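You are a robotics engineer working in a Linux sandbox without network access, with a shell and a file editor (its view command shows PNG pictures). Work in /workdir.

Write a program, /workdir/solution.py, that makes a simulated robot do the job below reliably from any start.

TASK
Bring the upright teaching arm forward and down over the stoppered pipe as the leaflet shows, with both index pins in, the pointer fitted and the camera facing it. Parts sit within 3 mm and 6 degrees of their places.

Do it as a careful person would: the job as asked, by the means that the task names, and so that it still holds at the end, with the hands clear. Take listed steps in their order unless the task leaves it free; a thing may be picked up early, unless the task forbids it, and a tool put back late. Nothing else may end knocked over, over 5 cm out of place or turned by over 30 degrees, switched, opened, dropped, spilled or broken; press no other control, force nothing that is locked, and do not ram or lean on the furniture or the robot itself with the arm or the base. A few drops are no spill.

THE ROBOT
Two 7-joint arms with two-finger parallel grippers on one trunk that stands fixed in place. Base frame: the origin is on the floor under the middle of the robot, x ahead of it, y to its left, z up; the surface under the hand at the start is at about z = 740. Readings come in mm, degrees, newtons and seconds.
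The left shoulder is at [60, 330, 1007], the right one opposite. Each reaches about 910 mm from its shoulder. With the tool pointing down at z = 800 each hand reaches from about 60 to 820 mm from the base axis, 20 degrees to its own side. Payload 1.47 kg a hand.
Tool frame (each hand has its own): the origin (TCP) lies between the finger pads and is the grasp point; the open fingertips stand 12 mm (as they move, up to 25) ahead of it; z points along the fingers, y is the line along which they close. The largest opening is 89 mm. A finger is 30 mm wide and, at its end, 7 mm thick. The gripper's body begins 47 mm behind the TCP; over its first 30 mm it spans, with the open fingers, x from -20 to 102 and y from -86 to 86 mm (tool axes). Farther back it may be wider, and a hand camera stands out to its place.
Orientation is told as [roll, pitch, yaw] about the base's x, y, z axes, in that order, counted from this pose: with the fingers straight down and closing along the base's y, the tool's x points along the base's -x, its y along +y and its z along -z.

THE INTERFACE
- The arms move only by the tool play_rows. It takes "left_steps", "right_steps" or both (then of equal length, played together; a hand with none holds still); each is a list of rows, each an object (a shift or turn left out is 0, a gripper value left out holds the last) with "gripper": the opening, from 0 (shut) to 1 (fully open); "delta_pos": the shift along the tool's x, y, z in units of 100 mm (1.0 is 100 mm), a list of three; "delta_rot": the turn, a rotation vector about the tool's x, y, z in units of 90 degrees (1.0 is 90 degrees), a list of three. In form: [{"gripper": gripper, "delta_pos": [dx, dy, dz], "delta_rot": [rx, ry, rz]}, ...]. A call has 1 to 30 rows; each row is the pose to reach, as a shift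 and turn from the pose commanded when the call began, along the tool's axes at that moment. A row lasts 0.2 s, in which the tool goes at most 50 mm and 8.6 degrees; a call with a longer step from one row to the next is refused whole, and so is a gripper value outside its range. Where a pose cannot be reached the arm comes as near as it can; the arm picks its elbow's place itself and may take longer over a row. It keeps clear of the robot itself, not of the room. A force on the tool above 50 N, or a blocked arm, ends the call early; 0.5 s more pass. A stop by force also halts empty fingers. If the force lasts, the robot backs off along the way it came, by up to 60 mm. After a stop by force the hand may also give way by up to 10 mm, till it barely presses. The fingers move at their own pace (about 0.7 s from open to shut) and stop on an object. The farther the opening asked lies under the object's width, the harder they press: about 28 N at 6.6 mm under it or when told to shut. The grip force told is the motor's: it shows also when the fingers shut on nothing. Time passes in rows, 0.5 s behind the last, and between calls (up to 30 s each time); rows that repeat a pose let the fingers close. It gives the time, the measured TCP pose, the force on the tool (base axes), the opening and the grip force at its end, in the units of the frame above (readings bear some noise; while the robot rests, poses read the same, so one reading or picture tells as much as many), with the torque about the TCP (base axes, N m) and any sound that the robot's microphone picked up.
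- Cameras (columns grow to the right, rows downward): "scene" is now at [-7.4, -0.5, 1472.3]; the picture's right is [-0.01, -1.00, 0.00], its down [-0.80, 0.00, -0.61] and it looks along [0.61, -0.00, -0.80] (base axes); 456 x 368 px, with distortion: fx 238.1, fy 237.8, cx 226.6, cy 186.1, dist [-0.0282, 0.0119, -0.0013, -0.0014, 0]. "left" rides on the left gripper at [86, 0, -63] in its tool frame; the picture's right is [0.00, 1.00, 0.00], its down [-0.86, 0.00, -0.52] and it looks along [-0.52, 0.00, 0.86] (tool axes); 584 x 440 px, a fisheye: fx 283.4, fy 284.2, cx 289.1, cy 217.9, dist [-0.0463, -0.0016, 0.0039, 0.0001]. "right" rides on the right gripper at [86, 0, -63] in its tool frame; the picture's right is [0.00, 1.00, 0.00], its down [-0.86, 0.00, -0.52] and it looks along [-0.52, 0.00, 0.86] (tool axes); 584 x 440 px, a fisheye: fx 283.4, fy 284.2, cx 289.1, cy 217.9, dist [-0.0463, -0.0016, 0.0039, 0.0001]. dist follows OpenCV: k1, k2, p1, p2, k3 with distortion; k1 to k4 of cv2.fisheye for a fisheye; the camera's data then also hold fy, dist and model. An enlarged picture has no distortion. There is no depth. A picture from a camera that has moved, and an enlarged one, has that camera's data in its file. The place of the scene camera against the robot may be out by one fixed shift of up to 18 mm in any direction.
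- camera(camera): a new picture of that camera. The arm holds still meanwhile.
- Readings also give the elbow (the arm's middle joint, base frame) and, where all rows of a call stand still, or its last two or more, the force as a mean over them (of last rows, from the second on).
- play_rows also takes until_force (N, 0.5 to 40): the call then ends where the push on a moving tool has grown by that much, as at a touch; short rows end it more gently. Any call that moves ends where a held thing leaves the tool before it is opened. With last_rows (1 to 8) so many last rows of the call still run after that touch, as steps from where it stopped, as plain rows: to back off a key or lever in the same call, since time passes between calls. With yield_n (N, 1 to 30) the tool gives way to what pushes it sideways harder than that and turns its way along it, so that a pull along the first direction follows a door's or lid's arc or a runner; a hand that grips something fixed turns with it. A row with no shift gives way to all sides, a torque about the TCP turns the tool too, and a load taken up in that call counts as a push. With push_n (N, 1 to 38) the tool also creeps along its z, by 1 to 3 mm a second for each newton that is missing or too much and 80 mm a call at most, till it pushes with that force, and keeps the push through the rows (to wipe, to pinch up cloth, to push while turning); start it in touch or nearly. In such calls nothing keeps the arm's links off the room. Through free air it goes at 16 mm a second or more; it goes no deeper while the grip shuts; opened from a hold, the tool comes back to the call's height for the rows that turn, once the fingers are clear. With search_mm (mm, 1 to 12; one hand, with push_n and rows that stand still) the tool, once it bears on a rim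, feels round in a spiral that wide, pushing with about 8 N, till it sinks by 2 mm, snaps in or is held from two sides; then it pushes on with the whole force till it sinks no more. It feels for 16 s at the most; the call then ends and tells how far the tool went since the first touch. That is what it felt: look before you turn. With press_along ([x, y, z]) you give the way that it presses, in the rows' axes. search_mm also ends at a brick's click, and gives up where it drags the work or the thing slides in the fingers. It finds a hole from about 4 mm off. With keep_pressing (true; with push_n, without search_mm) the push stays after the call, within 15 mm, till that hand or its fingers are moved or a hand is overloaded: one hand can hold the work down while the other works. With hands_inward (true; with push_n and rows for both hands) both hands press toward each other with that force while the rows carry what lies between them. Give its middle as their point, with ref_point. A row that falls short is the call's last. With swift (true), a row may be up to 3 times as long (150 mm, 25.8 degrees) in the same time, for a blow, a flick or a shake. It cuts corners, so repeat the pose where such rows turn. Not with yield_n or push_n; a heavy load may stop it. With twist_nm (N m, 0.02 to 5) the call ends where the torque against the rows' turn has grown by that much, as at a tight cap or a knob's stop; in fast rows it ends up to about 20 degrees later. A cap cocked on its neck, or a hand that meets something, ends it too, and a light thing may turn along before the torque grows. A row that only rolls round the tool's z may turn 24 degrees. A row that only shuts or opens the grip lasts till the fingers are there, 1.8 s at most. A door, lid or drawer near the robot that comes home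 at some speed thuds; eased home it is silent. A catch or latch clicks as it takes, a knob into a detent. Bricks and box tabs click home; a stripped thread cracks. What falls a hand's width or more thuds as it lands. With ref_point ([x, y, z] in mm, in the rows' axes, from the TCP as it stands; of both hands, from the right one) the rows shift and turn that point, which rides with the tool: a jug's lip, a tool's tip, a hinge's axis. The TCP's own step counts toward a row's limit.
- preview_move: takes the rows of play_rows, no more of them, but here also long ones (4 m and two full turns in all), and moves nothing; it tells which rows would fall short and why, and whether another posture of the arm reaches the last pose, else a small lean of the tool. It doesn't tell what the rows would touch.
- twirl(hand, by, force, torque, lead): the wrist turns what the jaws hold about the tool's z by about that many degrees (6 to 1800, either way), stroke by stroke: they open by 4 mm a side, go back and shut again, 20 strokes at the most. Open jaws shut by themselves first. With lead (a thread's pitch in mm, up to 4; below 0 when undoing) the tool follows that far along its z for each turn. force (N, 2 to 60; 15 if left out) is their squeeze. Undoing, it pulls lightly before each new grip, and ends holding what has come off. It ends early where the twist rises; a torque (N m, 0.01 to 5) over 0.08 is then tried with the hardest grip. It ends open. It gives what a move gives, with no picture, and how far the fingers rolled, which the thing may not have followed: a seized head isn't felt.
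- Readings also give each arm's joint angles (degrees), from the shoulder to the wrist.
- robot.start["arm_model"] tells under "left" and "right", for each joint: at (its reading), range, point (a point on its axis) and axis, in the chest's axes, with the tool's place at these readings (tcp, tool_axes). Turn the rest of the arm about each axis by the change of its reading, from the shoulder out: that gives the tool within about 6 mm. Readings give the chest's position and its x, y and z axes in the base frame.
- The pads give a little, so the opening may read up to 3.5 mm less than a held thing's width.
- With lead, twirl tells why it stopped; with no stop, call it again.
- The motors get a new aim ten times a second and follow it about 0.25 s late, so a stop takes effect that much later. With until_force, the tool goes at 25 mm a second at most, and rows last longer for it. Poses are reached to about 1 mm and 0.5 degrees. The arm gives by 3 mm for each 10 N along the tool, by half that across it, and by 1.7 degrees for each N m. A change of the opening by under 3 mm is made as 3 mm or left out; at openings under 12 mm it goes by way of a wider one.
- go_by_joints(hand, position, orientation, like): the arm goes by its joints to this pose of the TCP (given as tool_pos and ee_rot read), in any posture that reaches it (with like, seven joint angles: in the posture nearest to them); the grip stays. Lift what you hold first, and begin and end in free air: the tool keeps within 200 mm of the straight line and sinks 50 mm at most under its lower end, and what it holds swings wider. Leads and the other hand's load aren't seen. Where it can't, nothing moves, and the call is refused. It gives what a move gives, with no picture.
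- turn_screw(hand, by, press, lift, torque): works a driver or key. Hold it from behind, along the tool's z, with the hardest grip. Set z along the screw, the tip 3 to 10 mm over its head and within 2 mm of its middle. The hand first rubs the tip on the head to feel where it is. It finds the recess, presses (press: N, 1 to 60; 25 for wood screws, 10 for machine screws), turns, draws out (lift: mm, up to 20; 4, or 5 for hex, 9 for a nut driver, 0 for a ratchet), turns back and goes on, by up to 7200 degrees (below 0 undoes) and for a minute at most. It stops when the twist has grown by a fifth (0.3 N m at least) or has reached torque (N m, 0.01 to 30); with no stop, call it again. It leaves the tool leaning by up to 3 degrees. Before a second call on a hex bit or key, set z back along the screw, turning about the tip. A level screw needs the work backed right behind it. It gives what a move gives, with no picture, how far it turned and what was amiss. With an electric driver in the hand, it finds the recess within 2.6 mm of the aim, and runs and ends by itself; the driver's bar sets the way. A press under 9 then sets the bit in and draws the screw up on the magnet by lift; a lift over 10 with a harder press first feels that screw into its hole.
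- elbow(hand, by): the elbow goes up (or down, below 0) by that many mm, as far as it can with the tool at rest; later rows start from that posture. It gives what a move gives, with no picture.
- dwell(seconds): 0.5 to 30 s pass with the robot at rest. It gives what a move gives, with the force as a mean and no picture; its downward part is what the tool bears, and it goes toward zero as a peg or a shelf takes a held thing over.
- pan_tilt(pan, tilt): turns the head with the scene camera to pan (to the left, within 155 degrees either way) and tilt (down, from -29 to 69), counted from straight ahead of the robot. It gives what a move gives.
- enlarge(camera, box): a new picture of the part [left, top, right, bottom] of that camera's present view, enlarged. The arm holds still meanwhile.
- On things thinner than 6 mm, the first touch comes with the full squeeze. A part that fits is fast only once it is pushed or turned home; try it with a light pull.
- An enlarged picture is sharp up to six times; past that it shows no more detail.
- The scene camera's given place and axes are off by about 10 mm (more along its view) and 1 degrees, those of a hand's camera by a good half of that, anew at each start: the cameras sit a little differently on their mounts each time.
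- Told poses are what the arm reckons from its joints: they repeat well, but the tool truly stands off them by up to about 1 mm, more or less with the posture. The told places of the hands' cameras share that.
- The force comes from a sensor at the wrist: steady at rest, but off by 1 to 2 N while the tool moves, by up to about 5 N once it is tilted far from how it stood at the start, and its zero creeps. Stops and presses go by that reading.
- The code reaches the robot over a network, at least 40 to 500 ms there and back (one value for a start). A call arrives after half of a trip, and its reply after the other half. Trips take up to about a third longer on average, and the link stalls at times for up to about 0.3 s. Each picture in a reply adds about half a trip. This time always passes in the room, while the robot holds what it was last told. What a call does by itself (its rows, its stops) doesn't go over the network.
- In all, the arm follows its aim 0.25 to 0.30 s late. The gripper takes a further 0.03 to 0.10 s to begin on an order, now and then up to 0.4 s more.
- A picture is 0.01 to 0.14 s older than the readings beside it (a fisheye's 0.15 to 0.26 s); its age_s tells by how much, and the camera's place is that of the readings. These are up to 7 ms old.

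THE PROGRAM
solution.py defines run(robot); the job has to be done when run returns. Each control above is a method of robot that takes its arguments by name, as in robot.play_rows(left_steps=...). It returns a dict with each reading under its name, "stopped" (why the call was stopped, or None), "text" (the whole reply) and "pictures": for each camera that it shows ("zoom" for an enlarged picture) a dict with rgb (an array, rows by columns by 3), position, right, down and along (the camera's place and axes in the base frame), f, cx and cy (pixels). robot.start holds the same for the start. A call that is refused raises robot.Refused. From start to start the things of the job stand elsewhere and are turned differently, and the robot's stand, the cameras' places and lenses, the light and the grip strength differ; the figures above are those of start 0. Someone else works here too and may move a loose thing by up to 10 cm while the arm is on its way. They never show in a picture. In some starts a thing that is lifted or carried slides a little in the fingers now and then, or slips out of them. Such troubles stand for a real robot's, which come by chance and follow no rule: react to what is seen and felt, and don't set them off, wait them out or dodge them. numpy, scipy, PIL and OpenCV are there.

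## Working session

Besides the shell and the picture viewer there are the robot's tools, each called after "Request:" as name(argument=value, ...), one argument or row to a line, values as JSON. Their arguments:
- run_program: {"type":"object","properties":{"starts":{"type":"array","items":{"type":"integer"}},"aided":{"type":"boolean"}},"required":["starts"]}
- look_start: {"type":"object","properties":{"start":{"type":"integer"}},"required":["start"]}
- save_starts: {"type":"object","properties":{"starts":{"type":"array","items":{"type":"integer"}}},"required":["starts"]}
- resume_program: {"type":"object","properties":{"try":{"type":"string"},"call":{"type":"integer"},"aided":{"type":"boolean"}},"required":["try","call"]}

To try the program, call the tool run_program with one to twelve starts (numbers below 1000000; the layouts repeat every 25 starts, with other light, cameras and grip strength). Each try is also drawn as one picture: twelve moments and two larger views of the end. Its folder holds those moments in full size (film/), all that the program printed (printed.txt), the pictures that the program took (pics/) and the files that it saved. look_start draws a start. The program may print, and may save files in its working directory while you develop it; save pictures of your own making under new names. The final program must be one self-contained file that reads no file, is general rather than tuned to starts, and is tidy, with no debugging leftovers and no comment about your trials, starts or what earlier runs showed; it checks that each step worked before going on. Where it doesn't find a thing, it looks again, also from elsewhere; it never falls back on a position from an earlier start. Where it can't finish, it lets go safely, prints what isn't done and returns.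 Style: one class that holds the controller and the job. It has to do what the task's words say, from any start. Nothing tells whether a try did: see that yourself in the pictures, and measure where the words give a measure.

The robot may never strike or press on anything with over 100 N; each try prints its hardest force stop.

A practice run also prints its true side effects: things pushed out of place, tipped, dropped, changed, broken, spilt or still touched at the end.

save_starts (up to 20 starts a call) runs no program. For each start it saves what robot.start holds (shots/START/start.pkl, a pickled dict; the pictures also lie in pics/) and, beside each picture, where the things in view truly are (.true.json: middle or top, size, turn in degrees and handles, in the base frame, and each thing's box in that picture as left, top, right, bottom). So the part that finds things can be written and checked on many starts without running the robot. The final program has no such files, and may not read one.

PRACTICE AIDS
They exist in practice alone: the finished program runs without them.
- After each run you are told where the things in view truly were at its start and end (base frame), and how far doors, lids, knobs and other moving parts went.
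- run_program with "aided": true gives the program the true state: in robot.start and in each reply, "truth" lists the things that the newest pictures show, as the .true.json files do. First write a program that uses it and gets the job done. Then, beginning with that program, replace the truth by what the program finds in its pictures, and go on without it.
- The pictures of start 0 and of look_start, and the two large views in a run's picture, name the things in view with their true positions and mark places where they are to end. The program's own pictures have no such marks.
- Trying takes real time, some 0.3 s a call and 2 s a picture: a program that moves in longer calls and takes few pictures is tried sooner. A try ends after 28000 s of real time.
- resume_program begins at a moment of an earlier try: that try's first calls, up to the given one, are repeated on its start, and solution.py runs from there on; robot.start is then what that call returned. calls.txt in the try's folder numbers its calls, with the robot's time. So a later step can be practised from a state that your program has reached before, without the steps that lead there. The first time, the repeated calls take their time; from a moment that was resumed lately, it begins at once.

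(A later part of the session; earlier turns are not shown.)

```bash
cd /workdir; cat src/e_seeing.py
```

```text
    # -------------------------------------------------------------------------------- seeing

    def develop(self, camera, shot):
        """A picture with its camera's pose and the fingers that block its view."""
        picture = dict(shot, camera=camera, cx=shot['cx'] - 0.5, cy=shot['cy'] - 0.5,  # to pixel centres
                       soft=cv2.GaussianBlur(shot['rgb'].astype(np.float32), (0, 0), 0.6))
        if camera == 'scene':
            return dict(picture, eye=told_pose(shot), fingers=[])
        tool = self.tool(camera)
        return dict(picture, tool=tool, eye=tool @ self.eye[camera],
                    fingers=solids(moved(tool, hand_shapes(self.state[camera + '_opening']))))

    def snap(self):
        return self.develop(self.hand, self.call('camera', camera=self.hand)['pictures'][self.hand])

    def zoom(self, *spots):
        """Enlarged pictures of those spots, each a point and a size, that are in the hand's view."""
        hand, pictures = self.hand, []
        lens, eye = self.lens[hand], self.tool(hand) @ self.eye[hand]
        for point, size in spots:
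            centre = project(lens, point, eye)
            if in_view(lens, centre)[0]:
                half = np.clip(size / 2 * lens['f'] / norm(point - eye[:3, 3]), 45, 130)
                frame = np.clip([centre[0] - half, centre[0] + half], 0, lens['rgb'].shape[1::-1])
                reply = self.call('enlarge', camera=hand, box=frame.astype(int).ravel().tolist())
                pictures.append(self.develop(hand, reply['pictures']['zoom']))
        return pictures

    def look_from(self, target, heading, slant, distance):
        """Points the hand's camera at a spot of the kit's frame. Tells whether it could."""
        hand = self.hand
        axes = turn(Z, heading) @ turn(Y, 31 - slant) @ DOWN
        eye = pose(axes=axes) @ self.eye[hand]
        spot, view = apply(self.kit, target), pose(-eye[:3, 2] * distance - eye[:3, 3], axes)
        hinge = unit(np.cross(Z, self.shoulder(hand) - spot))
        points, bodies = self.hull(WIDEST), self.obstacles(hand)
        for lean in (0, 8, 16):
            goal = pose(spot, turn(hinge, lean) @ self.kit[:3, :3]) @ view
            route = (clearance(apply(goal, points), bodies) > 20
                     and self.route(hand, self.joints(hand), [goal], points, bodies))
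            if route:
                self.travel(route, WIDEST)
                return True
        return False

    def spot_kit(self, picture):
        """The kit's pose as one picture shows it, or None.

        The fit starts from the blue socket and the red turntable, and from where the kit is thought to be.
        """
        masks, best = colour_masks(picture), (0.4, None)
        guesses = [] if self.kit is None else [self.kit @ pose((0, y, 0)) for y in (0, -10, 10)]
        sockets, turntables = (
            [on_level(picture, centre, TABLE + height)[0, :2] for centre, area, _ in blobs(masks[colour])]
            for colour, height in (('blue', 23), ('red', 38)))
        for socket, rim in product(sockets, turntables):
            line = socket - rim - 28 * unit(rim - picture['eye'][:2, 3])
            yaw = np.degrees(np.arctan2(line[1], line[0]) - np.arctan2(SOCKET[1], SOCKET[0]))
            if abs(norm(line) - norm(SOCKET)) < 25 and abs(yaw) < 45:
                guesses.append(pose((*socket, TABLE), turn(Z, yaw)) @ pose((-SOCKET[0], -SOCKET[1], 0)))
        for guess in guesses:
            x, hits, marks = fit_outlines([picture], lambda x: kit_shapes(guess @ nudge(x), self.angles),
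                                          (10, 10, 10, 0.7, 0.7, 4), (12, 8, 5, 3, 2))
            best = max(best, (hits.sum() / (marks.sum() + 50), guess @ nudge(x)), key=lambda b: b[0])
        return best[1]

    def find_kit(self):
        """Finds the kit roughly, and then the leaflet behind it, with the head's camera."""
        for pan, tilt in ((0, 50), (15, 45), (-15, 45), (40, 50), (-40, 50), (0, 62)):
            self.call('pan_tilt', pan=pan, tilt=tilt)
            reply = self.call('enlarge', camera='scene', box=[130, 90, 330, 270])
            picture = self.develop('scene', reply['pictures']['zoom'])
            seen = self.spot_kit(picture)
            if seen is not None:
                self.kit = levelled(seen)
                picture['eye'] = self.kit @ inv(seen) @ picture['eye']
                return self.find_leaflet([picture], (100, 180, 12), (5, 20, 3))
        raise RuntimeError('the teaching arm was not found')

    def find_leaflet(self, pictures, reach, step):
        """Moves the leaflet, by up to a reach in x, y and yaw, to where its foot best parts it from the mat."""
        line = box((0,), np.arange(-300, 301, 12), (0,))
        marks = np.vstack([line + across for across in ((3, 0, 6), (12, 0, 22), (-5, 0, 0))])
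        signs = np.where((marks[:, 2] > 0) & (abs(marks[:, 1]) < 210), -1, 1)
        places = [self.leaflet_place @ pose((x, y, 0), turn(Z, yaw))
                  for x, y, yaw in product(*(np.arange(-r, r + 1, s) for r, s in zip(reach, step)))]
        points, scores = np.vstack([apply(self.kit @ place, marks) for place in places]), 0
        self.leaflet = []
        for picture in pictures:
            votes = (colour_masks(picture)['mat'] * 2 - 1) * self.open_view(picture, 0)
            pixels = project(picture, points)
            seen = in_view(picture, pixels)
            columns, rows = (pixels * seen[:, None]).round().astype(int).T
            scores += (votes[rows, columns] * seen).reshape(len(places), -1) @ signs
        if scores.max() > 20:
            self.leaflet_place = places[scores.argmax()]
        self.leaflet = moved(self.kit @ self.leaflet_place, LEAFLET)

    def calibrate(self):
        """Fits the kit's pose and both hand cameras' mounts to pictures from several sides."""
        ring, disc, pictures = (20, -190, 15), (-22, 0, 85), []
        views = {'right': [((0, -150, 40), 0, 45, 400), ((0, -60, 110), 0, 80, 330), (disc, 0, 75, 200),
                           (ring, -70, 31, 165), ((0, -170, 20), -180, 15, 270), (ring, -250, 31, 165),
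                           ((0, -150, 40), -270, 45, 330)],
                 'left': [((0, -70, 60), 5, 45, 400), ((0, -60, 110), 15, 75, 330), (disc, 15, 50, 200),
                          (ring, 70, 31, 165), ((0, -170, 12), 170, 15, 260), (ring, 250, 31, 165),
                          ((0, -20, 50), 275, 40, 370)]}
        for hand in views:
            self.use(hand)
            for view in views[hand]:
                if not self.look_from(*view):
                    continue
                if view[0] in (ring, disc):
                    pictures += self.zoom((apply(self.kit, view[0]), 150))
                    continue
                picture = self.snap()
                seen = self.spot_kit(picture)
                if seen is not None:
                    pictures.append(dict(picture, seen=seen))
                    self.reconcile(pictures)
            if sum(picture['camera'] == hand and 'seen' in picture for picture in pictures) < 2:
                raise RuntimeError(f'the {hand} hand did not get a good look at the teaching arm')
        if self.reconcile(pictures, (5, 3, 2, 1.5, 1)) < 0.5:
            raise RuntimeError('the pictures do not agree on where the teaching arm is')
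        pictures = [dict(p, eye=p['tool'] @ self.eye[p['camera']]) for p in pictures]
        self.find_leaflet(pictures, (15, 200, 6), (5, 20, 3))
        self.find_leaflet(pictures, (6, 20, 3), (2, 4, 1))
        self.survey(*pictures)

    def centring(self, hand, pictures):
        """The sideways shift of a hand's camera that puts the TCP midway between the open pads."""
        def pads(x):
            pad = box((-14.5 - x[4], 14.5 + x[4]), (45.3 + x[3], 53.3 + x[3]), (-26, 12))
            return [(pad * (1, side, 1), 'dark') for side in (1, -1)]

        views = [dict(p, fingers=[]) for p in pictures if p['camera'] == hand and 'seen' in p]
        x, _, _ = fit_outlines(views, pads, (3, 2, 3, 1, 0.5), (4, 2.5, 1.5, 0.8),
                               lambda x, _: pose(x[:3]) @ self.eye[hand])
        return (self.eye[hand] @ inv(self.told_eye[hand]))[1, 3] + x[1]

    def reconcile(self, pictures, reaches=()):
        """Finds the kit's pose and the mounts that explain where each picture shows the kit.

        With reaches it goes on to the pictures' edges, allowing for the arm's own small error in
        each, and gives the share of the kit's outlines that lies on them.
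        """
        guess, pictures = levelled(self.kit), [dict(p, slot=18 + 3 * k) for k, p in enumerate(pictures)]
        spread = np.r_[(20, 20, 1, 0, 0, 5) + (4, 4, 4, 0.5, 0.5, 0.5) * 2, np.full(3 * len(pictures), 0.4)]
        landmarks = np.vstack([box((-60, 60), (-220, 40), (PLATE,)), [(0, 0, 100)]])

        def mount_of(x, hand):
            return nudge(x[6 + 6 * HANDS.index(hand):]) @ self.told_eye[hand]

        def eye_of(x, picture):
            return pose(x[picture['slot']:][:3]) @ picture['tool'] @ mount_of(x, picture['camera'])

        def misses(scaled):
            x = scaled * spread
            return np.concatenate([scaled] + [
                (project(p, apply(guess @ nudge(x), landmarks), eye_of(x, p))
                 - project(p, apply(p['seen'], landmarks))).ravel() for p in pictures if 'seen' in p])

        x = least_squares(misses, np.zeros(len(spread)), loss='soft_l1', f_scale=2, ftol=1e-4).x * spread
        if reaches:
            x[[7, 13]], spread[[7, 13]] = [self.centring(hand, pictures) for hand in HANDS], 0
        x, hits, marks = fit_outlines(pictures, lambda x: kit_shapes(guess @ nudge(x), self.angles),
                                      spread, reaches, eye_of, x)
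        self.kit, self.eye = guess @ nudge(x), {hand: mount_of(x, hand) for hand in HANDS}
        self.leaflet = moved(self.kit @ self.leaflet_place, LEAFLET)
        return hits.sum() / (marks.sum() + 1)

    def open_view(self, picture, height):
        """Which pixels show this height over the bench with nothing known in the way."""
        rows, columns = picture['rgb'].shape[:2]
        grid = np.dstack(np.meshgrid(np.arange(2, columns, 4), np.arange(2, rows, 4)))
        pixels = grid.reshape(-1, 2)
        points = on_level(picture, pixels, self.kit[2, 3] + height)
        free = in_view(picture, pixels) & within(apply(inv(self.kit), points), BENCH)
        for body in solids(self.scenery()) + picture['fingers']:
            free[free] = ~hidden(picture['eye'][:3, 3], points[free], body, 2, 0)
        free = free.reshape(grid.shape[:2]).astype(np.uint8)
        return cv2.resize(free, (columns, rows), interpolation=cv2.INTER_NEAREST) > 0

    def guesses(self, picture, kind, centre):
        """For each way that a part may rest with its body at this pixel: the odds and its likely poses."""
        for pitch, roll, odds in PARTS[kind]['rests']:
            rest = resting(kind, pitch, roll)
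            floor, height = self.kit[2, 3], middle_of(kind, rest)[2]
            if within(apply(inv(self.kit), on_level(picture, centre, floor + PLATE + height)[0]), ON_PLATE):
                if (kind, pitch) == ('pointer', 0):
                    continue
                floor += PLATE
            x, y, _ = on_level(picture, centre, floor + height)[0]
            yaws = range(0, 360, 360 if pitch % 180 == 0 and kind != 'camera' else 15)
            yield odds, [pose((x, y, floor), turn(Z, yaw)) @ rest for yaw in yaws]

    def detect(self, picture):
        """(score, kind, place) of the parts that the patches of colour in a picture may be."""
        masks, found = colour_masks(picture), []
        low, high = self.open_view(picture, 15), self.open_view(picture, 85)
        origin = picture['eye'][:3, 3]
        width = max(3, round(4.5 * picture['f'] / (origin[2] - self.kit[2, 3])))
        brush = cv2.getStructuringElement(cv2.MORPH_ELLIPSE, (width | 1, width | 1))
        for kind, part in PARTS.items():
            valid = high if kind == 'pointer' else low
            mask = cv2.morphologyEx((masks[part['colour']] & valid).astype(np.uint8), cv2.MORPH_CLOSE, brush)
            for centre, area, patch in blobs(cv2.morphologyEx(mask, cv2.MORPH_OPEN, brush)):
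                distance = norm(on_level(picture, centre, self.kit[2, 3] + 15) - origin)
                if not 150 < area * (distance / picture['f']) ** 2 < 3500:
                    continue
                for odds, places in self.guesses(picture, kind, centre):
                    scores = [likeness(picture, part['shapes'], place, patch, valid) for place in places]
                    found.append((odds * max(scores) - distance / 4000, kind, places[np.argmax(scores)]))
        bodies = solids(self.scenery())
        return [(score, kind, place) for score, kind, place in sorted(found, key=lambda guess: -guess[0])
                if score > 0.2 and within(apply(inv(self.kit), place[:3, 3]), BENCH)
                and clearance(middle_of(kind, place), bodies) > 4]

    def survey(self, *pictures):
        """Brings the list of loose parts, and the pointer's holder, up to date with pictures."""
        bodies = solids(self.scenery())
        self.loose = [old for old in self.loose if not refuted(pictures, bodies, *old[1:])]
        found = [(*guess, picture) for picture in pictures for guess in self.detect(picture)]
        for score, kind, place, picture in sorted(found, key=lambda guess: -guess[0]):
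            middle, best, others = middle_of(kind, place), 0.35, []
            sight = unit(middle - picture['eye'][:3, 3])
            for old in self.loose:
                off = middle_of(*old[1:]) - middle
                alike = PARTS[old[1]]['colour'] == PARTS[kind]['colour']
                if norm(np.cross(off, sight) if alike else off) < 16:
                    best = max(best, old[0])
                else:
                    others.append(old)
            known = [old[1] for old in others] + [SEATS[name][0] for name in self.fitted]
            if known.count(kind) >= [seat[0] for seat in SEATS.values()].count(kind):
                score *= 0.6  # the kit has no more of these
            if score > best and not refuted(pictures, bodies, kind, place):
                self.loose = others + [(score, kind, place)]
                if kind == 'pointer' and place[2, 2] > 0.9:
                    self.find_holder(picture, place)

    def forget(self, middle):
        self.loose = [old for old in self.loose if norm(middle_of(*old[1:]) - middle) >= 20]

    def find_holder(self, picture, pointer):
        """Turns the holder about the pointer that stands in it till its top shows least of the mat."""
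        top, mat = box((-18, 0, 18), range(-15, 86, 10), (28,)), colour_masks(picture)['mat']

        def bare(place):
            pixels = project(picture, apply(place, top))
            seen = in_view(picture, pixels)
            columns, rows = pixels[seen].round().astype(int).T
            return mat[rows, columns].sum() + 0.5 * (~seen).sum()

        places = [pose((*pointer[:2, 3], self.kit[2, 3]), turn(Z, yaw)) for yaw in range(0, 360, 4)]
        self.holder = moved(min(places, key=bare), HOLDER)

    def refine(self, pictures, things=(), kit_spread=KIT_FIXED, reaches=(5, 3, 1.5, 0.8), but=()):
        """Fits the kit and some things, each (kind, place, frame, spread in that frame), to pictures."""
        def unpack(x):
            return self.kit @ nudge(x), self.angles + x[6:9], [
                frame @ nudge(x[9 + 6 * k:]) @ inv(frame) @ place
                for k, (_, place, frame, _) in enumerate(things)]

        def build(x):
            kit, angles, places = unpack(x)
            shapes = [shape for thing, place in zip(things, places)
                      for shape in moved(place, PARTS[thing[0]]['shapes'])]
            shapes += [(corners, colour if any(kit_spread) else None) for corners, colour in kit_shapes(kit, angles)]
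            return shapes + self.fitted_shapes(kit, angles, but)

        x, hits, marks = fit_outlines(pictures, build, np.concatenate([kit_spread, *(t[3] for t in things)]), reaches)
        groups = [PARTS[thing[0]]['shapes'] for thing in things] + [BASE] + LINKS
        starts = np.cumsum([0] + [len(shapes) for shapes in groups[:-1]])
        return Fit(*unpack(x), np.add.reduceat(hits, starts) / (np.add.reduceat(marks, starts) + 5))
```

```bash
cd /workdir; sed -n 1,420p src/f_job.py
```

```text
    # ------------------------------------------------------------------------ picking things up

    def find(self, name):
        """The place of a loose part. If none is known, looks under the hand and then round the bench."""
        kind, _, side = SEATS[name]
        below = apply(inv(self.kit), self.tool(self.hand)[:3, 3]) * (1, 1, 0)
        spots = [(x, y, 0) for y in (-170, 60, -400, 290) for x in (-200, 60)]
        looks = [(hand, spot, heading, 20, 400) for headings in ((5, -5), (70, -70)) for spot in spots
                 for hand, heading in zip(HANDS, headings) if (spot[1] > -100) == (hand == 'left')]
        looks.sort(key=lambda look: look[0] != self.hand)
        for look in [(self.hand, below, heading, 25, 300) for heading in (0, 70, -70)] + looks:
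            if any(old[1] == kind for old in self.loose):
                break
            self.use(look[0])
            if self.look_from(*look[1:]):
                self.survey(self.snap())
        found = [old for old in self.loose if old[1] == kind]
        if not found:
            raise RuntimeError(f'the {kind} was not found')
        return max(found, key=lambda old: old[0] + old[2][1, 3] / (700 if side == 'left' else -700))[2]

    def grasps(self, hand, kind, place, bodies):
        """The grasps that have room, each with its opening, the handiest first."""
        axis, options = place[:3, 2], []
        if kind == 'camera':
            lines = [min(place[:3, :2].T, key=lambda line: abs(line[2]) - 0.3 * (line @ place[:3, 0]))]
        elif abs(axis[2]) > 0.9:
            lines = [turn(Z, yaw) @ Y for yaw in range(0, 180, 15 if axis[2] > 0 else 30)]
        else:
            lines = [np.cross(Z, axis)] + [axis] * bool(abs(axis[2]) < 0.2 and kind != 'pointer')
        ready = abs(axis[2]) < 0.9 if kind == 'pin' else axis[2] > 0.9  # it need not be tipped on the way
        tilts = (0, 7, -7, 15, -15, 35, -35) if ready else (20, -20, 40, -40, 0, 60, -60)
        for line, sign, tilt in product(lines, (1, -1), tilts):
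            across = sign * unit(line * (1, 1, 0))
            for play, aside in ((22, 0), (11, 0), (6, 0), (6, 4), (6, -4), (6, 8), (6, -8), (10, 12), (10, -12)):
                tool = grasp_of(kind, place, across, tilt, aside)
                held = inv(tool) @ place
                if (self.spare(hand, pose(Z * 55) @ tool) < 0 or abs(middle_of(kind, held)[0]) > 22
                        or corners_of(kind, held)[:, 2].min() < -40):
                    continue
                opening = girth(kind, held) + play
                room = self.leeway([tool @ pose((0, 0, -back)) for back in (0, 30, 65)], opening, bodies)
                if room > 4:
                    cost = (4 * max(12 - room, 0) + 60 / play + abs(aside) + apart(self.aim[hand], tool)[1] / 20
                            + abs(tilt) * (2 if ready else 0.1) + 60 * abs(across @ axis))
                    options.append((cost, ((across, tilt, aside), opening)))
                    if room >= 12:
                        break
        return [grasp for _, grasp in sorted(options, key=lambda option: option[0])]

    def plan_pick(self, name, place):
        """A hand, a grasp, an opening and a route, or None; if it can be, the grasp also suits the seat."""
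        kind, _, first = SEATS[name]
        hands, grasps = (first, HANDS[first == 'left']), {}
        for rest, hand in product([None] + rests_of(kind), hands):
            bodies, around = self.obstacles(hand, place), self.obstacles(hand)
            if hand not in grasps:
                grasps[hand] = self.grasps(hand, kind, place, bodies)
            for grasp, opening in grasps[hand][:100]:
                tool = grasp_of(kind, place, *grasp)
                held, lifted = inv(tool) @ place, pose(Z * 55) @ tool
                placings = self.placings(hand, name, held, lifted, bodies, rest)
                route = placings and self.route(hand, self.joints(hand), [tool @ pose((0, 0, -65)), tool, lifted],
                                                self.hull(max(opening, self.state[hand + '_opening'])), around)
                if route and self.plan_placing(hand, route[2], kind, held, placings, bodies):
                    return hand, grasp, opening, route
        return None

    def examine(self, kind, place, pictures, lean=0.5):
        """Fits a loose part to close pictures, as it was thought to be and in the other ways it may rest.

        Gives its place and the share of its outline that bears this out.
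        """
        middle = middle_of(kind, place)
        guesses = [guess for picture in pictures for _, sort, guess in self.detect(picture)
                   if sort == kind and norm(middle_of(kind, guess) - middle) < 35]
        things = []
        for guess in guesses + [place]:
            spin = 0 if abs(guess[2, 2]) > 0.99 and kind != 'camera' else 10
            frame, play = pose(middle_of(kind, guess)), lean + (kind == 'pointer')
            things += [(kind, frame @ pose(axes=turn(Z, yaw)) @ inv(frame) @ guess, frame,
                        (5, 5, 0.4 * lean, play, play, spin)) for yaw in {0, -spin, spin}]
        found = best_fit((self.refine(pictures, [thing], reaches=(7, 4, 2, 1)) for thing in things), 0.85)
        return found.places[0], found.shares[0]

    def study(self, kind, place):
        """Looks at a doubtful part from several sides. Gives its place, or None if it is not there."""
        middle, wide, close = middle_of(kind, place), [], []
        spot = apply(inv(self.kit), middle)
        self.use('left' if middle[1] > -100 else 'right')
        for heading, slant in ((0, 35), (70, 30), (-70, 30), (140, 20), (-140, 20), (30, 55), (-30, 55)):
            if len(close) < 3 and self.look_from(spot, heading, slant, 200):
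                wide.append(self.snap())
                close += self.zoom((middle, 140))
        self.forget(middle)
        self.survey(*wide)
        place, share = self.examine(kind, place, close, 12)
        if share < 0.35:
            return None
        self.forget(middle_of(kind, place))
        self.loose.append((1, kind, place))
        return place

    def take(self, name, grasp, opening, place):
        """Feels its way to a grasp and shuts the fingers on the part. Tells whether it has it."""
        kind, hover = SEATS[name][0], self.aim[self.hand]
        self.slide(grasp @ pose((0, 0, -45)))
        if self.slide(grasp, 4, until_force=6) or not self.close_on(girth(kind, inv(grasp) @ place)):
            self.set_fingers(opening)
            self.slide(hover)
            return False
        self.name, self.kind, self.source = name, kind, place
        self.held = inv(self.tool(self.hand)) @ place
        return True

    def fetch(self, name):
        """Finds a part, looks at it again from just above, and picks it up."""
        kind, studied = SEATS[name][0], None
        for _ in range(8):
            place = self.find(name)
            plan = self.plan_pick(name, place)
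            if plan is None and place is studied:
                self.forget(middle_of(kind, place))
                raise RuntimeError(f'the {kind} lies out of reach')
            if plan is None:
                studied = self.study(kind, place)
                continue
            hand, (across, tilt, aside), opening, route = plan
            self.use(hand)
            self.travel(route, opening)
            middle = middle_of(kind, place)
            seen, share = self.examine(kind, place, self.zoom((middle, 130)))
            if share < 0.55:
                if place is not studied:
                    studied = self.study(kind, place)
                    continue
                seen = place
            self.forget(middle)
            self.loose.append((0.9, kind, seen))
            twist = apart(seen, place)[1] if kind == 'camera' else angle_between(seen[:3, 2], place[:3, 2])
            if norm(middle_of(kind, seen) - middle) > 15 or twist > 20:
                continue
            if kind == 'camera' or abs(seen[2, 2]) < 0.9:
                across = unit(spin_of(seen @ inv(place)) @ across)
            grasp = grasp_of(kind, seen, across, tilt, aside)
            if self.leeway([grasp], opening, self.obstacles(hand, seen)) < 2:
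                continue
            if self.take(name, grasp, opening, seen):
                self.forget(middle_of(kind, seen))
                self.shift(Z * 55, 8)
                return
            print(f'The fingers missed the {kind}.')
            studied = self.study(kind, seen)
        raise RuntimeError(f'the {kind} could not be picked up')

    # ------------------------------------------------------------------------ putting things in

    def free_spot(self, bodies):
        """A spot on the bench in front of the kit, with room all round and within both hands' reach."""
        spots = apply(self.kit, box((-160, -200, -240), range(-400, 120, 40), (0,)))
        bodies = [body for body in bodies if body[2][2] > self.kit[2, 3]]
        return max(spots, key=lambda spot: clearance(spot + Z * 10, bodies, 110) - abs(spot[1]) / 8)

    def placings(self, hand, name, held, start, bodies, rest):
        """Poses for a held part that leave the hand room: in its seat or, given a rest, so on the bench.

        Each comes with the way out of it, its depth, and how far short of it the hand has to let go.
        """
        (kind, depth, _), seat = SEATS[name], seat_of(name, self.kit, self.angles)
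        if rest is None:
            spins = range(0, 360, 360 if kind == 'camera' else 15)
            targets, out = [seat @ pose(axes=turn(Z, spin)) for spin in spins], seat[:3, 2]
        else:
            spot, depth, out = self.free_spot(bodies), 0, Z
            if kind != 'camera':  # a round part may roll till the hand is uppermost
                roll = np.arctan2(-rest[2, 1], -rest[2, 0]) - np.arctan2(held[2, 1], held[2, 0])
                rest = rest @ pose(axes=turn(Z, np.degrees(roll)))
            targets = [pose(spot, turn(Z, yaw)) @ rest for yaw in range(0, 360, 15)]
        options = []
        for target in targets:
            tool = target @ inv(held)
            overlook = ((tool @ self.eye[hand])[:3, 3] - target[:3, 3]) @ out - depth
            spare = self.spare(hand, pose(out * 50) @ tool)
            if spare < 0 or (tool[2, 2] > 0.1 or overlook < 25 if rest is None else tool[2, 2] > -0.3):
                continue
            for short in SHORTS.get(kind, (0,)) if rest is None else (0,):
                room = self.leeway([pose(out * d) @ tool for d in (short, short + 25)],
                                   girth(kind, held) + 8, bodies)
                if room > (3.5 if self.held is None else 3):
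                    cost = (4 * max(14 - room, 0) + apart(start, tool)[1] / 10 + angle_between(tool[:3, 2], -Z)
                            + angle_between(target[:3, 2], seat[:3, 2]) / 3 + 6 * short + max(120 - spare, 0) / 6)
                    options.append((cost, (target, out, depth, short)))
                    break
        return [placing for _, placing in sorted(options, key=lambda option: option[0])]

    def plan_placing(self, hand, joints, kind, held, placings, bodies):
        """The first placing that the arm can reach, and the route to just before it; or None."""
        points = self.hull(girth(kind, held), kind, held)
        for target, out, depth, short in placings[:12]:
            tool = target @ inv(held)
            goals = [pose(out * (depth + 22)) @ tool, tool, pose((out if depth else -tool[:3, 2]) * 50) @ tool]
            route = self.route(hand, joints, goals, points, bodies, 35)
            if route:
                return (target, short), route
        return None

    def carry(self, rests):
        """Takes the held part to just before its seat or, given rests, over a place to put it down.

        Gives its goal and how far short of that the hand has to let go, or None.
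        """
        hand, bodies = self.hand, self.obstacles(self.hand)
        choices = [self.placings(hand, self.name, self.held, self.aim[hand], bodies, rest)
                   for rest in rests or [None]]
        for placings in choices + [[(self.source, Z, 25, 0)]] * bool(rests):
            plan = self.plan_placing(hand, self.joints(hand), self.kind, self.held, placings, bodies)
            if plan:
                self.travel(plan[1])
                return plan[0]
        return None

    def sight(self, name=None):
        """Measures how the part sits in the fingers and, in the same picture, where its seat is.

        Gives that seat, or None if no seat is named or the part is not made out.
        """
        kind, tool = self.kind, self.tool(self.hand)
        wide, narrow = spreads = np.array([(3, 1.5, 3, 1, 6, 1.5), (0.7, 1.5, 0.5, 1, 1.5, 1)])
        if kind == 'pin':  # its six-sided knob is held by two corners or by two flats
            roll = np.degrees(np.arctan2(self.held[1, 1], self.held[1, 0])) + 30 * (self.opening() < 17.3)
            self.held = self.held @ pose(axes=turn(Z, roll))
            spreads[:, 3 + np.argmax(abs(self.held[:3, 2]))] = 15
        place = tool @ self.held
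        frame = pose(middle_of(kind, place), tool[:3, :3])
        spots, others = [(frame[:3, 3] + place[:3, 3]) / 2], []
        if name:
            spots.append(apply(seat_of(name, self.kit, self.angles), (0, 0, SEATS[name][1])))
        if name == 'stopper':
            pipe = seat_of('pipe', self.kit, self.angles)
            others = [('pipe', pipe, pipe, (1.5, 1.5, 0.3, 0, 0, 0))]
        pictures = self.zoom((np.mean(spots, axis=0), 80 + norm(spots[0] - spots[-1])))

        def fit(slip, spread):
            thing = kind, frame @ nudge(np.array(slip)) @ inv(frame) @ place, frame, spread
            return self.refine(pictures, [thing] + others, KIT_PLAY if name else KIT_FIXED,
                               but=[other[0] for other in others])

        found = best_fit((fit(slip, wide) for slip in SLIPS), 0.62)
        if found.shares[0] < 0.4:
            return None
        if (norm(middle_of(kind, found.places[0]) - frame[:3, 3]) < 2.5
                and angle_between(found.places[0][:3, 2], place[:3, 2]) < 4):
            found = fit(SLIPS[0], narrow)
        self.held, self.angles = inv(tool) @ found.places[0], found.angles
        if name:
            return found.places[1] @ pose((0, 0, 28)) if others else seat_of(name, found.kit, found.angles)
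        return None

    def put_down(self):
        """Stands the held part on a free spot of the bench, or else back where it was taken."""
        kind, placing = self.kind, self.carry(rests_of(self.kind))
        if placing is None:
            raise RuntimeError(f'there is nowhere to put the {kind}')
        self.sight()
        tool = placing[0] @ inv(self.held)
        if not self.slide(pose(Z * 6) @ tool, 5, until_force=5):
            self.slide(pose(Z * -4) @ tool, 0.8, until_force=2.5)
        self.held = None
        self.set_fingers(self.opening() + 5)
        self.set_fingers(self.opening() + 20)
        self.shift(tool[:3, 2] * -65, 10)
        self.loose.append((1, kind, placing[0]))

    def bring(self, name):
        """Gets a part to just before its seat. Gives how far short of home the hand has to let go."""
        for _ in range(4):
            if self.held is None:
                self.fetch(name)
            placing = self.carry(None)
            if placing:
                return placing[1]
            self.put_down()
        raise RuntimeError(f'no grip on the {name} reaches its seat')

    def in_hand(self, seat):
        """The held part's pose against a seat."""
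        return inv(seat) @ self.tool(self.hand) @ self.held

    def line_up(self, name):
        """Brings the held part in line with its seat, no deeper than just short of it. Gives the seat."""
        depth = SEATS[name][1]
        for gaps in ((12,), (9, 3)):
            seat = self.sight(name)
            if seat is None:
                self.put_down()
                raise RuntimeError(f'the {name} could not be made out in the fingers')
            off = self.in_hand(seat)
            spin = EYE if name == 'camera' else spin_of(off)
            for gap in gaps:
                goal = seat @ pose((0, 0, min(depth + gap, off[2, 3])), spin)
                self.slide(goal @ inv(self.held), gap / 2)
        return seat

    def feed(self, name, short=0):
        """Feeds the held part straight into its seat and lets go.

        Pins and pointer have tapered tips and are only pushed; the rest feel for the hole if they catch.
        """
        (kind, depth, _), seat = SEATS[name], self.line_up(name)
        out = seat[:3, 2]

        def gap():
            return self.in_hand(seat)[2, 3]

        self.fitted[name] = pose((0, 0, short))
        try:
            self.shift(out * (short + (2.5 if kind == 'pointer' else 0.3) - gap()),
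                       1.5 if depth < 40 else 2.5, until_force=6 if kind == 'pin' else 4)
            if gap() > 3.5 and kind not in ('pin', 'pointer'):
                self.drive([self.aim[self.hand]] * 4, push_n=6, search_mm=3,
                           press_along=(-self.held[:3, 2]).tolist())
            if gap() > short + (25 if kind == 'pointer' else 3.5):
                self.shift(out * (depth + 22 - gap()), 5)
                del self.fitted[name]
                raise RuntimeError(f'the {name} did not go in')
            self.fitted[name], self.held = pose((0, 0, gap()), spin_of(self.in_hand(seat))), None
        finally:
            if self.held is None:
                self.set_fingers(self.opening() + 9)
                self.shift(out * 20, 8)
                self.shift(out * 30)

    def inspect(self, name):
        """Looks how a part sits in its seat, if need be from other sides too.

        Gives the seat as seen, or None if the part is not there.
        """
        (kind, depth, _), sign = SEATS[name], 1 if self.hand == 'left' else -1
        seat, expected = seat_of(name, self.kit, self.angles), self.fitted[name]
        middle = middle_of(kind, seat @ expected)
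        spread = (0.5, 0.5, 3, 3, 3, 20) if kind == 'pin' else (0.6, 0.6, 2, 1.2, 1.2, 4 * (kind == 'camera'))
        guesses = [expected] + [pose((0, 0, gap), spin_of(expected)) for gap in range(0, min(depth, 25), 5)]
        for view in (None, (10 * sign, 50, 200), (45 * sign, 35, 200)):
            if view and not self.look_from(apply(inv(self.kit), middle), *view):
                continue
            pictures, frame = self.zoom((middle, 110)), seat @ pose((0, 0, depth - 6))
            found = best_fit((self.refine(pictures, [(kind, seat @ guess, frame, spread)], KIT_PLAY, but=[name])
                              for guess in guesses), 0.7)
            if found.shares[0] > 0.5:
                seen = seat_of(name, found.kit, found.angles)
                self.fitted[name], self.angles = inv(seen) @ found.places[0], found.angles
                return seen
        print(f'The {name} is not in its seat.')
        del self.fitted[name]
        return None

    def return_to(self, name, grips, openings):
        """Brings a hand to behind a part that is not home, for the handiest of some poses against its seat.

        Gives that pose.
        """
        kind, seat = SEATS[name][0], seat_of(name, self.kit, self.angles)
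        behind = seat @ pose(misfit(kind, self.fitted[name]) + 45 * Z)
        for hand in (self.hand, HANDS[self.hand == 'left']):
            bodies, options = self.obstacles(hand, name), []
            for grip in grips:
                room = min(self.leeway([seat @ grip], opening, bodies) for opening in openings)
                if room > 3:
                    options.append((8 * max(14 - room, 0) + apart(self.aim[hand], behind @ grip)[1] / 5, grip))
            points = self.hull(max(*openings, self.state[hand + '_opening']))
            for _, grip in sorted(options, key=lambda option: option[0])[:12]:
                route = self.route(hand, self.joints(hand), [behind @ grip, seat @ grip], points, self.obstacles(hand))
                if route:
                    self.use(hand)
                    self.travel(route)
                    return grip
        raise RuntimeError(f'the {name} cannot be reached in its seat')

    def press(self, name):
        """Pushes a pin home with the side of the shut fingers, rising so as to lift its drooping knob."""
        side = pose((0, -18, 71), np.c_[Z, X, Y])
        grip = self.return_to(name, [pose(axes=turn(Z, spin)) @ side for spin in range(0, 360, 10)], [0])
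        seat = self.inspect(name)
        if seat is not None:
            out, home, gap = seat[:3, 2], seat @ grip, self.fitted[name][2, 3] + 4
            self.set_fingers(0)
            self.slide(pose((out - 0.4 * Z) * gap) @ home, 6, until_force=6)
            self.slide(pose(-out) @ home, 1.5, until_force=5)
            self.fitted[name] = pose(axes=spin_of(self.fitted[name]))
            self.shift(out * 45, 8)
            self.set_fingers(35)

    def reseat(self, name):
        """Takes hold of a part that is not home, from behind, and feeds it in."""
        kind, depth, _ = SEATS[name]
        width, (along, inset) = girth(kind, pose(axes=turn(Z, 90))), PARTS[kind]['grip']
        grips = [pose((0, 0, fingertip(width) + along - inset), turn(Z, spin) @ DOWN) @ pose((aside, 0, 0))
                 for aside, spin in product((0, 6), range(90, 450, 180 if kind == 'camera' else 10))]
        grip = self.return_to(name, grips, (width + 8, width + 18))
        self.set_fingers(width + 18)
        seat = self.inspect(name)
        if seat is None:
            return
        off = self.fitted[name]
        entered = off[2, 3] < depth - 3
        place = seat @ pose(misfit(kind, off) * (Z if entered else 1))
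        if not self.take(name, place @ grip, width + 18, place):
            raise RuntimeError(f'the fingers missed the {name}')
        del self.fitted[name]
        if not entered:
            self.shift(seat[:3, 2] * 20, 5)
        self.feed(name)

    def install(self, name):
        """Fits a part, from wherever it is now, and sees that it is home."""
        for tolerance in (1.8, 1.8, 2.3, 2.8, 2.8):
            if name not in self.fitted:
                self.feed(name, self.bring(name))
            if self.inspect(name) is not None:
                off = self.fitted[name]
```

```bash
cd /workdir; sed -n '421,$p' src/f_job.py
```

```text
                x, y, gap = misfit(SEATS[name][0], off)
                if gap < tolerance and np.hypot(x, y) < 3 and angle_between(off[:3, 2], Z) < 3 + tolerance:
                    return
                (self.press if SEATS[name][0] == 'pin' else self.reseat)(name)
        raise RuntimeError(f'the {name} does not stay in its seat')

    # ------------------------------------------------------------------- setting the kit's joints

    def measure(self):
        """Reads the kit's joint angles from the front, searching if they are not as expected."""
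        self.use('right')
        self.look_from((0, -90, 135), 0, 80, 230)
        spots = [(frame[:3, 3], 120) for frame in link_frames(self.kit, self.angles)]
        pictures, expected = [self.snap()] + self.zoom(*spots), self.angles
        changes = [step * sign * axis for step in range(6, 80, 7) for sign in (-1, 1) for axis in EYE]
        for guess in expected + np.array([(0, 0, 0), (2, 2, 0), *changes]):
            if (guess > -12).all() and (guess < (57, 97, 97)).all():
                self.angles = guess
                _, self.angles, _, shares = self.refine(
                    pictures, kit_spread=(1, 1, 1, 0.1, 0.1, 0.1, 3, 3, 5), reaches=(8, 5, 3, 1.5, 0.8))
                if shares[1:].min() > 0.4:
                    return
        self.angles = expected
        raise RuntimeError("the teaching arm's joints could not be read")

    def aims(self):
        """The angles to set now; the arm gives a little as the pins and the pointer go in."""
        return ANGLES - SETTLING * ('pointer' not in self.fitted)

    def swing(self, joint):
        """Takes a link by its sides and turns it to the leaflet's angle."""
        self.use('right')
        hand, aims = self.hand, self.aims()
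        wanted = np.where(np.arange(3) <= joint, aims + self.lead * EYE[joint], self.angles)
        # Always ending the same way round makes the lag repeat; a pinned joint has little play for that.
        run_up = np.where(EYE[joint], ANGLES - ((3, 3, 4) if 'shoulder pin' in self.fitted else 5), wanted)
        stages = np.vstack([np.linspace(self.angles, run_up, int(abs(run_up - self.angles).max() / 2.5) + 2),
                            np.linspace(run_up, wanted, 3)[1:]])
        depth, radii, width = ((-3, (75,), 40), (32, (64, 58), 31.5), (0, (17,), 24))[joint]
        opening, options = width + 16, []
        checks = [(a, self.obstacles(hand, angles=a)) for a in np.linspace(self.angles, wanted, 3)]
        for radius, roll, tilt in product(radii, (0, 180), (0, -10, 10, -20, 20)):
            grip = pose((depth, 0, radius), turn(X, roll) @ turn(Y, tilt - 90) @ DOWN) @ pose((0, 0, -17))
            room = min(self.leeway([link_frames(self.kit, a)[joint] @ grip @ pose((0, 0, d)) for d in (0, -50)],
                                   opening, bodies) for a, bodies in checks)
            if room > 3:
                options.append((abs(tilt) + 4 * max(12 - room, 0) + roll / 20, grip))
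        for _, grip in sorted(options, key=lambda option: option[0]):
            arc = [link_frames(self.kit, a)[joint] @ grip for a in stages]
            hover, away = arc[0] @ pose((0, 0, -60)), arc[-1] @ pose((0, 0, -95))
            route = self.route(hand, self.joints(hand), [hover, *arc[::3], arc[-1], away],
                               self.hull(max(opening, self.opening())), checks[0][1])
            if route:
                break
        else:
            raise RuntimeError(f'the {JOINTS[joint]} is out of reach')
        self.travel(route, opening)
        if self.slide(arc[0], 5, until_force=6) or not self.close_on(width):
            self.set_fingers(opening)
            self.slide(hover)
            self.measure()
            raise RuntimeError(f'the fingers missed the {JOINTS[joint]}')
        stopped = self.drive(arc[1:] + arc[-1:] * 2, until_force=15)
        self.angles = stages[np.argmin([apart(t, self.tool(hand))[1] for t in arc])] if stopped else wanted
        self.set_fingers(width + 6)
        self.set_fingers(opening)
        self.shift(self.aim[hand][:3, 2] * -95)
        self.measure()
        if not stopped:
            self.lead[joint] = np.clip(self.lead[joint] + 0.9 * (aims - self.angles)[joint], -2, 2)

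    def flaw(self, angles):
        """How far these angles, or the pointer's ends with them, are from the aims: 1 is as far as will do."""
        ends, aimed = (apply(link_frames(self.kit, a)[2], [(0, 0, -30), (0, 0, 70)]) for a in (angles, self.aims()))
        return max(*abs(angles - self.aims()) / (0.8, 1, 1.8), *norm(ends - aimed, axis=1) / (1.8, 2.6))

    def true_up(self):
        """Corrects the joint that matters most, till the arm stands as the leaflet says."""
        self.measure()
        for leniency in (1, 1, 1, 1, 1.2, 1.2, 1.5, 1.5, 2):
            if self.flaw(self.angles) < leniency:
                return
            gains = [self.flaw(np.where(axis, self.aims(), self.angles)) for axis in EYE]
            far = np.flatnonzero(abs(self.angles - self.aims()) > 1.8)
            self.swing(far[0] if len(far) else np.argmin(gains))
        raise RuntimeError("the teaching arm's joints do not stay at their angles")

    # ------------------------------------------------------------------------------- the job

    def prepare(self):
        for hand in HANDS:
            self.hand = hand
            self.go_by_joints(PARKED[hand], EASY_JOINTS)
        self.hand = None
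        self.find_kit()
        self.calibrate()

    def persist(self, step, *arguments):
        """Does a step, trying again from what is then seen if it goes wrong."""
        for _ in range(5):
            try:
                return step(*arguments)
            except self.troubles as trouble:
                print(f'Trying again: {trouble}.')
        return step(*arguments)

    def steps(self):
        """The name, the method and the arguments of each step, in the leaflet's order."""
        steps = [('finding the kit', self.prepare)]
        steps += [(name, self.install, name) for name in ('pipe', 'stopper')]
        steps += [(name, self.swing, joint) for joint, name in enumerate(JOINTS)]
        steps += [('joint angles', self.true_up)]
        steps += [(name, self.install, name) for name in ('shoulder pin', 'elbow pin')]
        steps += [('joint angles', self.true_up), ('pointer', self.install, 'pointer')]
        steps += [('joint angles', self.true_up), ('camera', self.install, 'camera')]
        return steps

    def work(self):
        steps = self.steps()
        try:
            while steps:
                self.persist(*steps[0][1:])
                steps.pop(0)
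            print('The teaching arm is set up.')
        except self.troubles as trouble:
            print(f'Giving up: {trouble}. Not done: {", ".join(step[0] for step in steps)}.')
        self.stand_back()

    def stand_back(self):
        """Puts down what is still held and takes the hand clear."""
        try:
            if self.held is not None:
                self.put_down()
            self.park()
        except self.troubles as trouble:
            print(f'The hand could not be taken clear: {trouble}.')


def run(robot):
    TeachingArmJob(robot).work()
```

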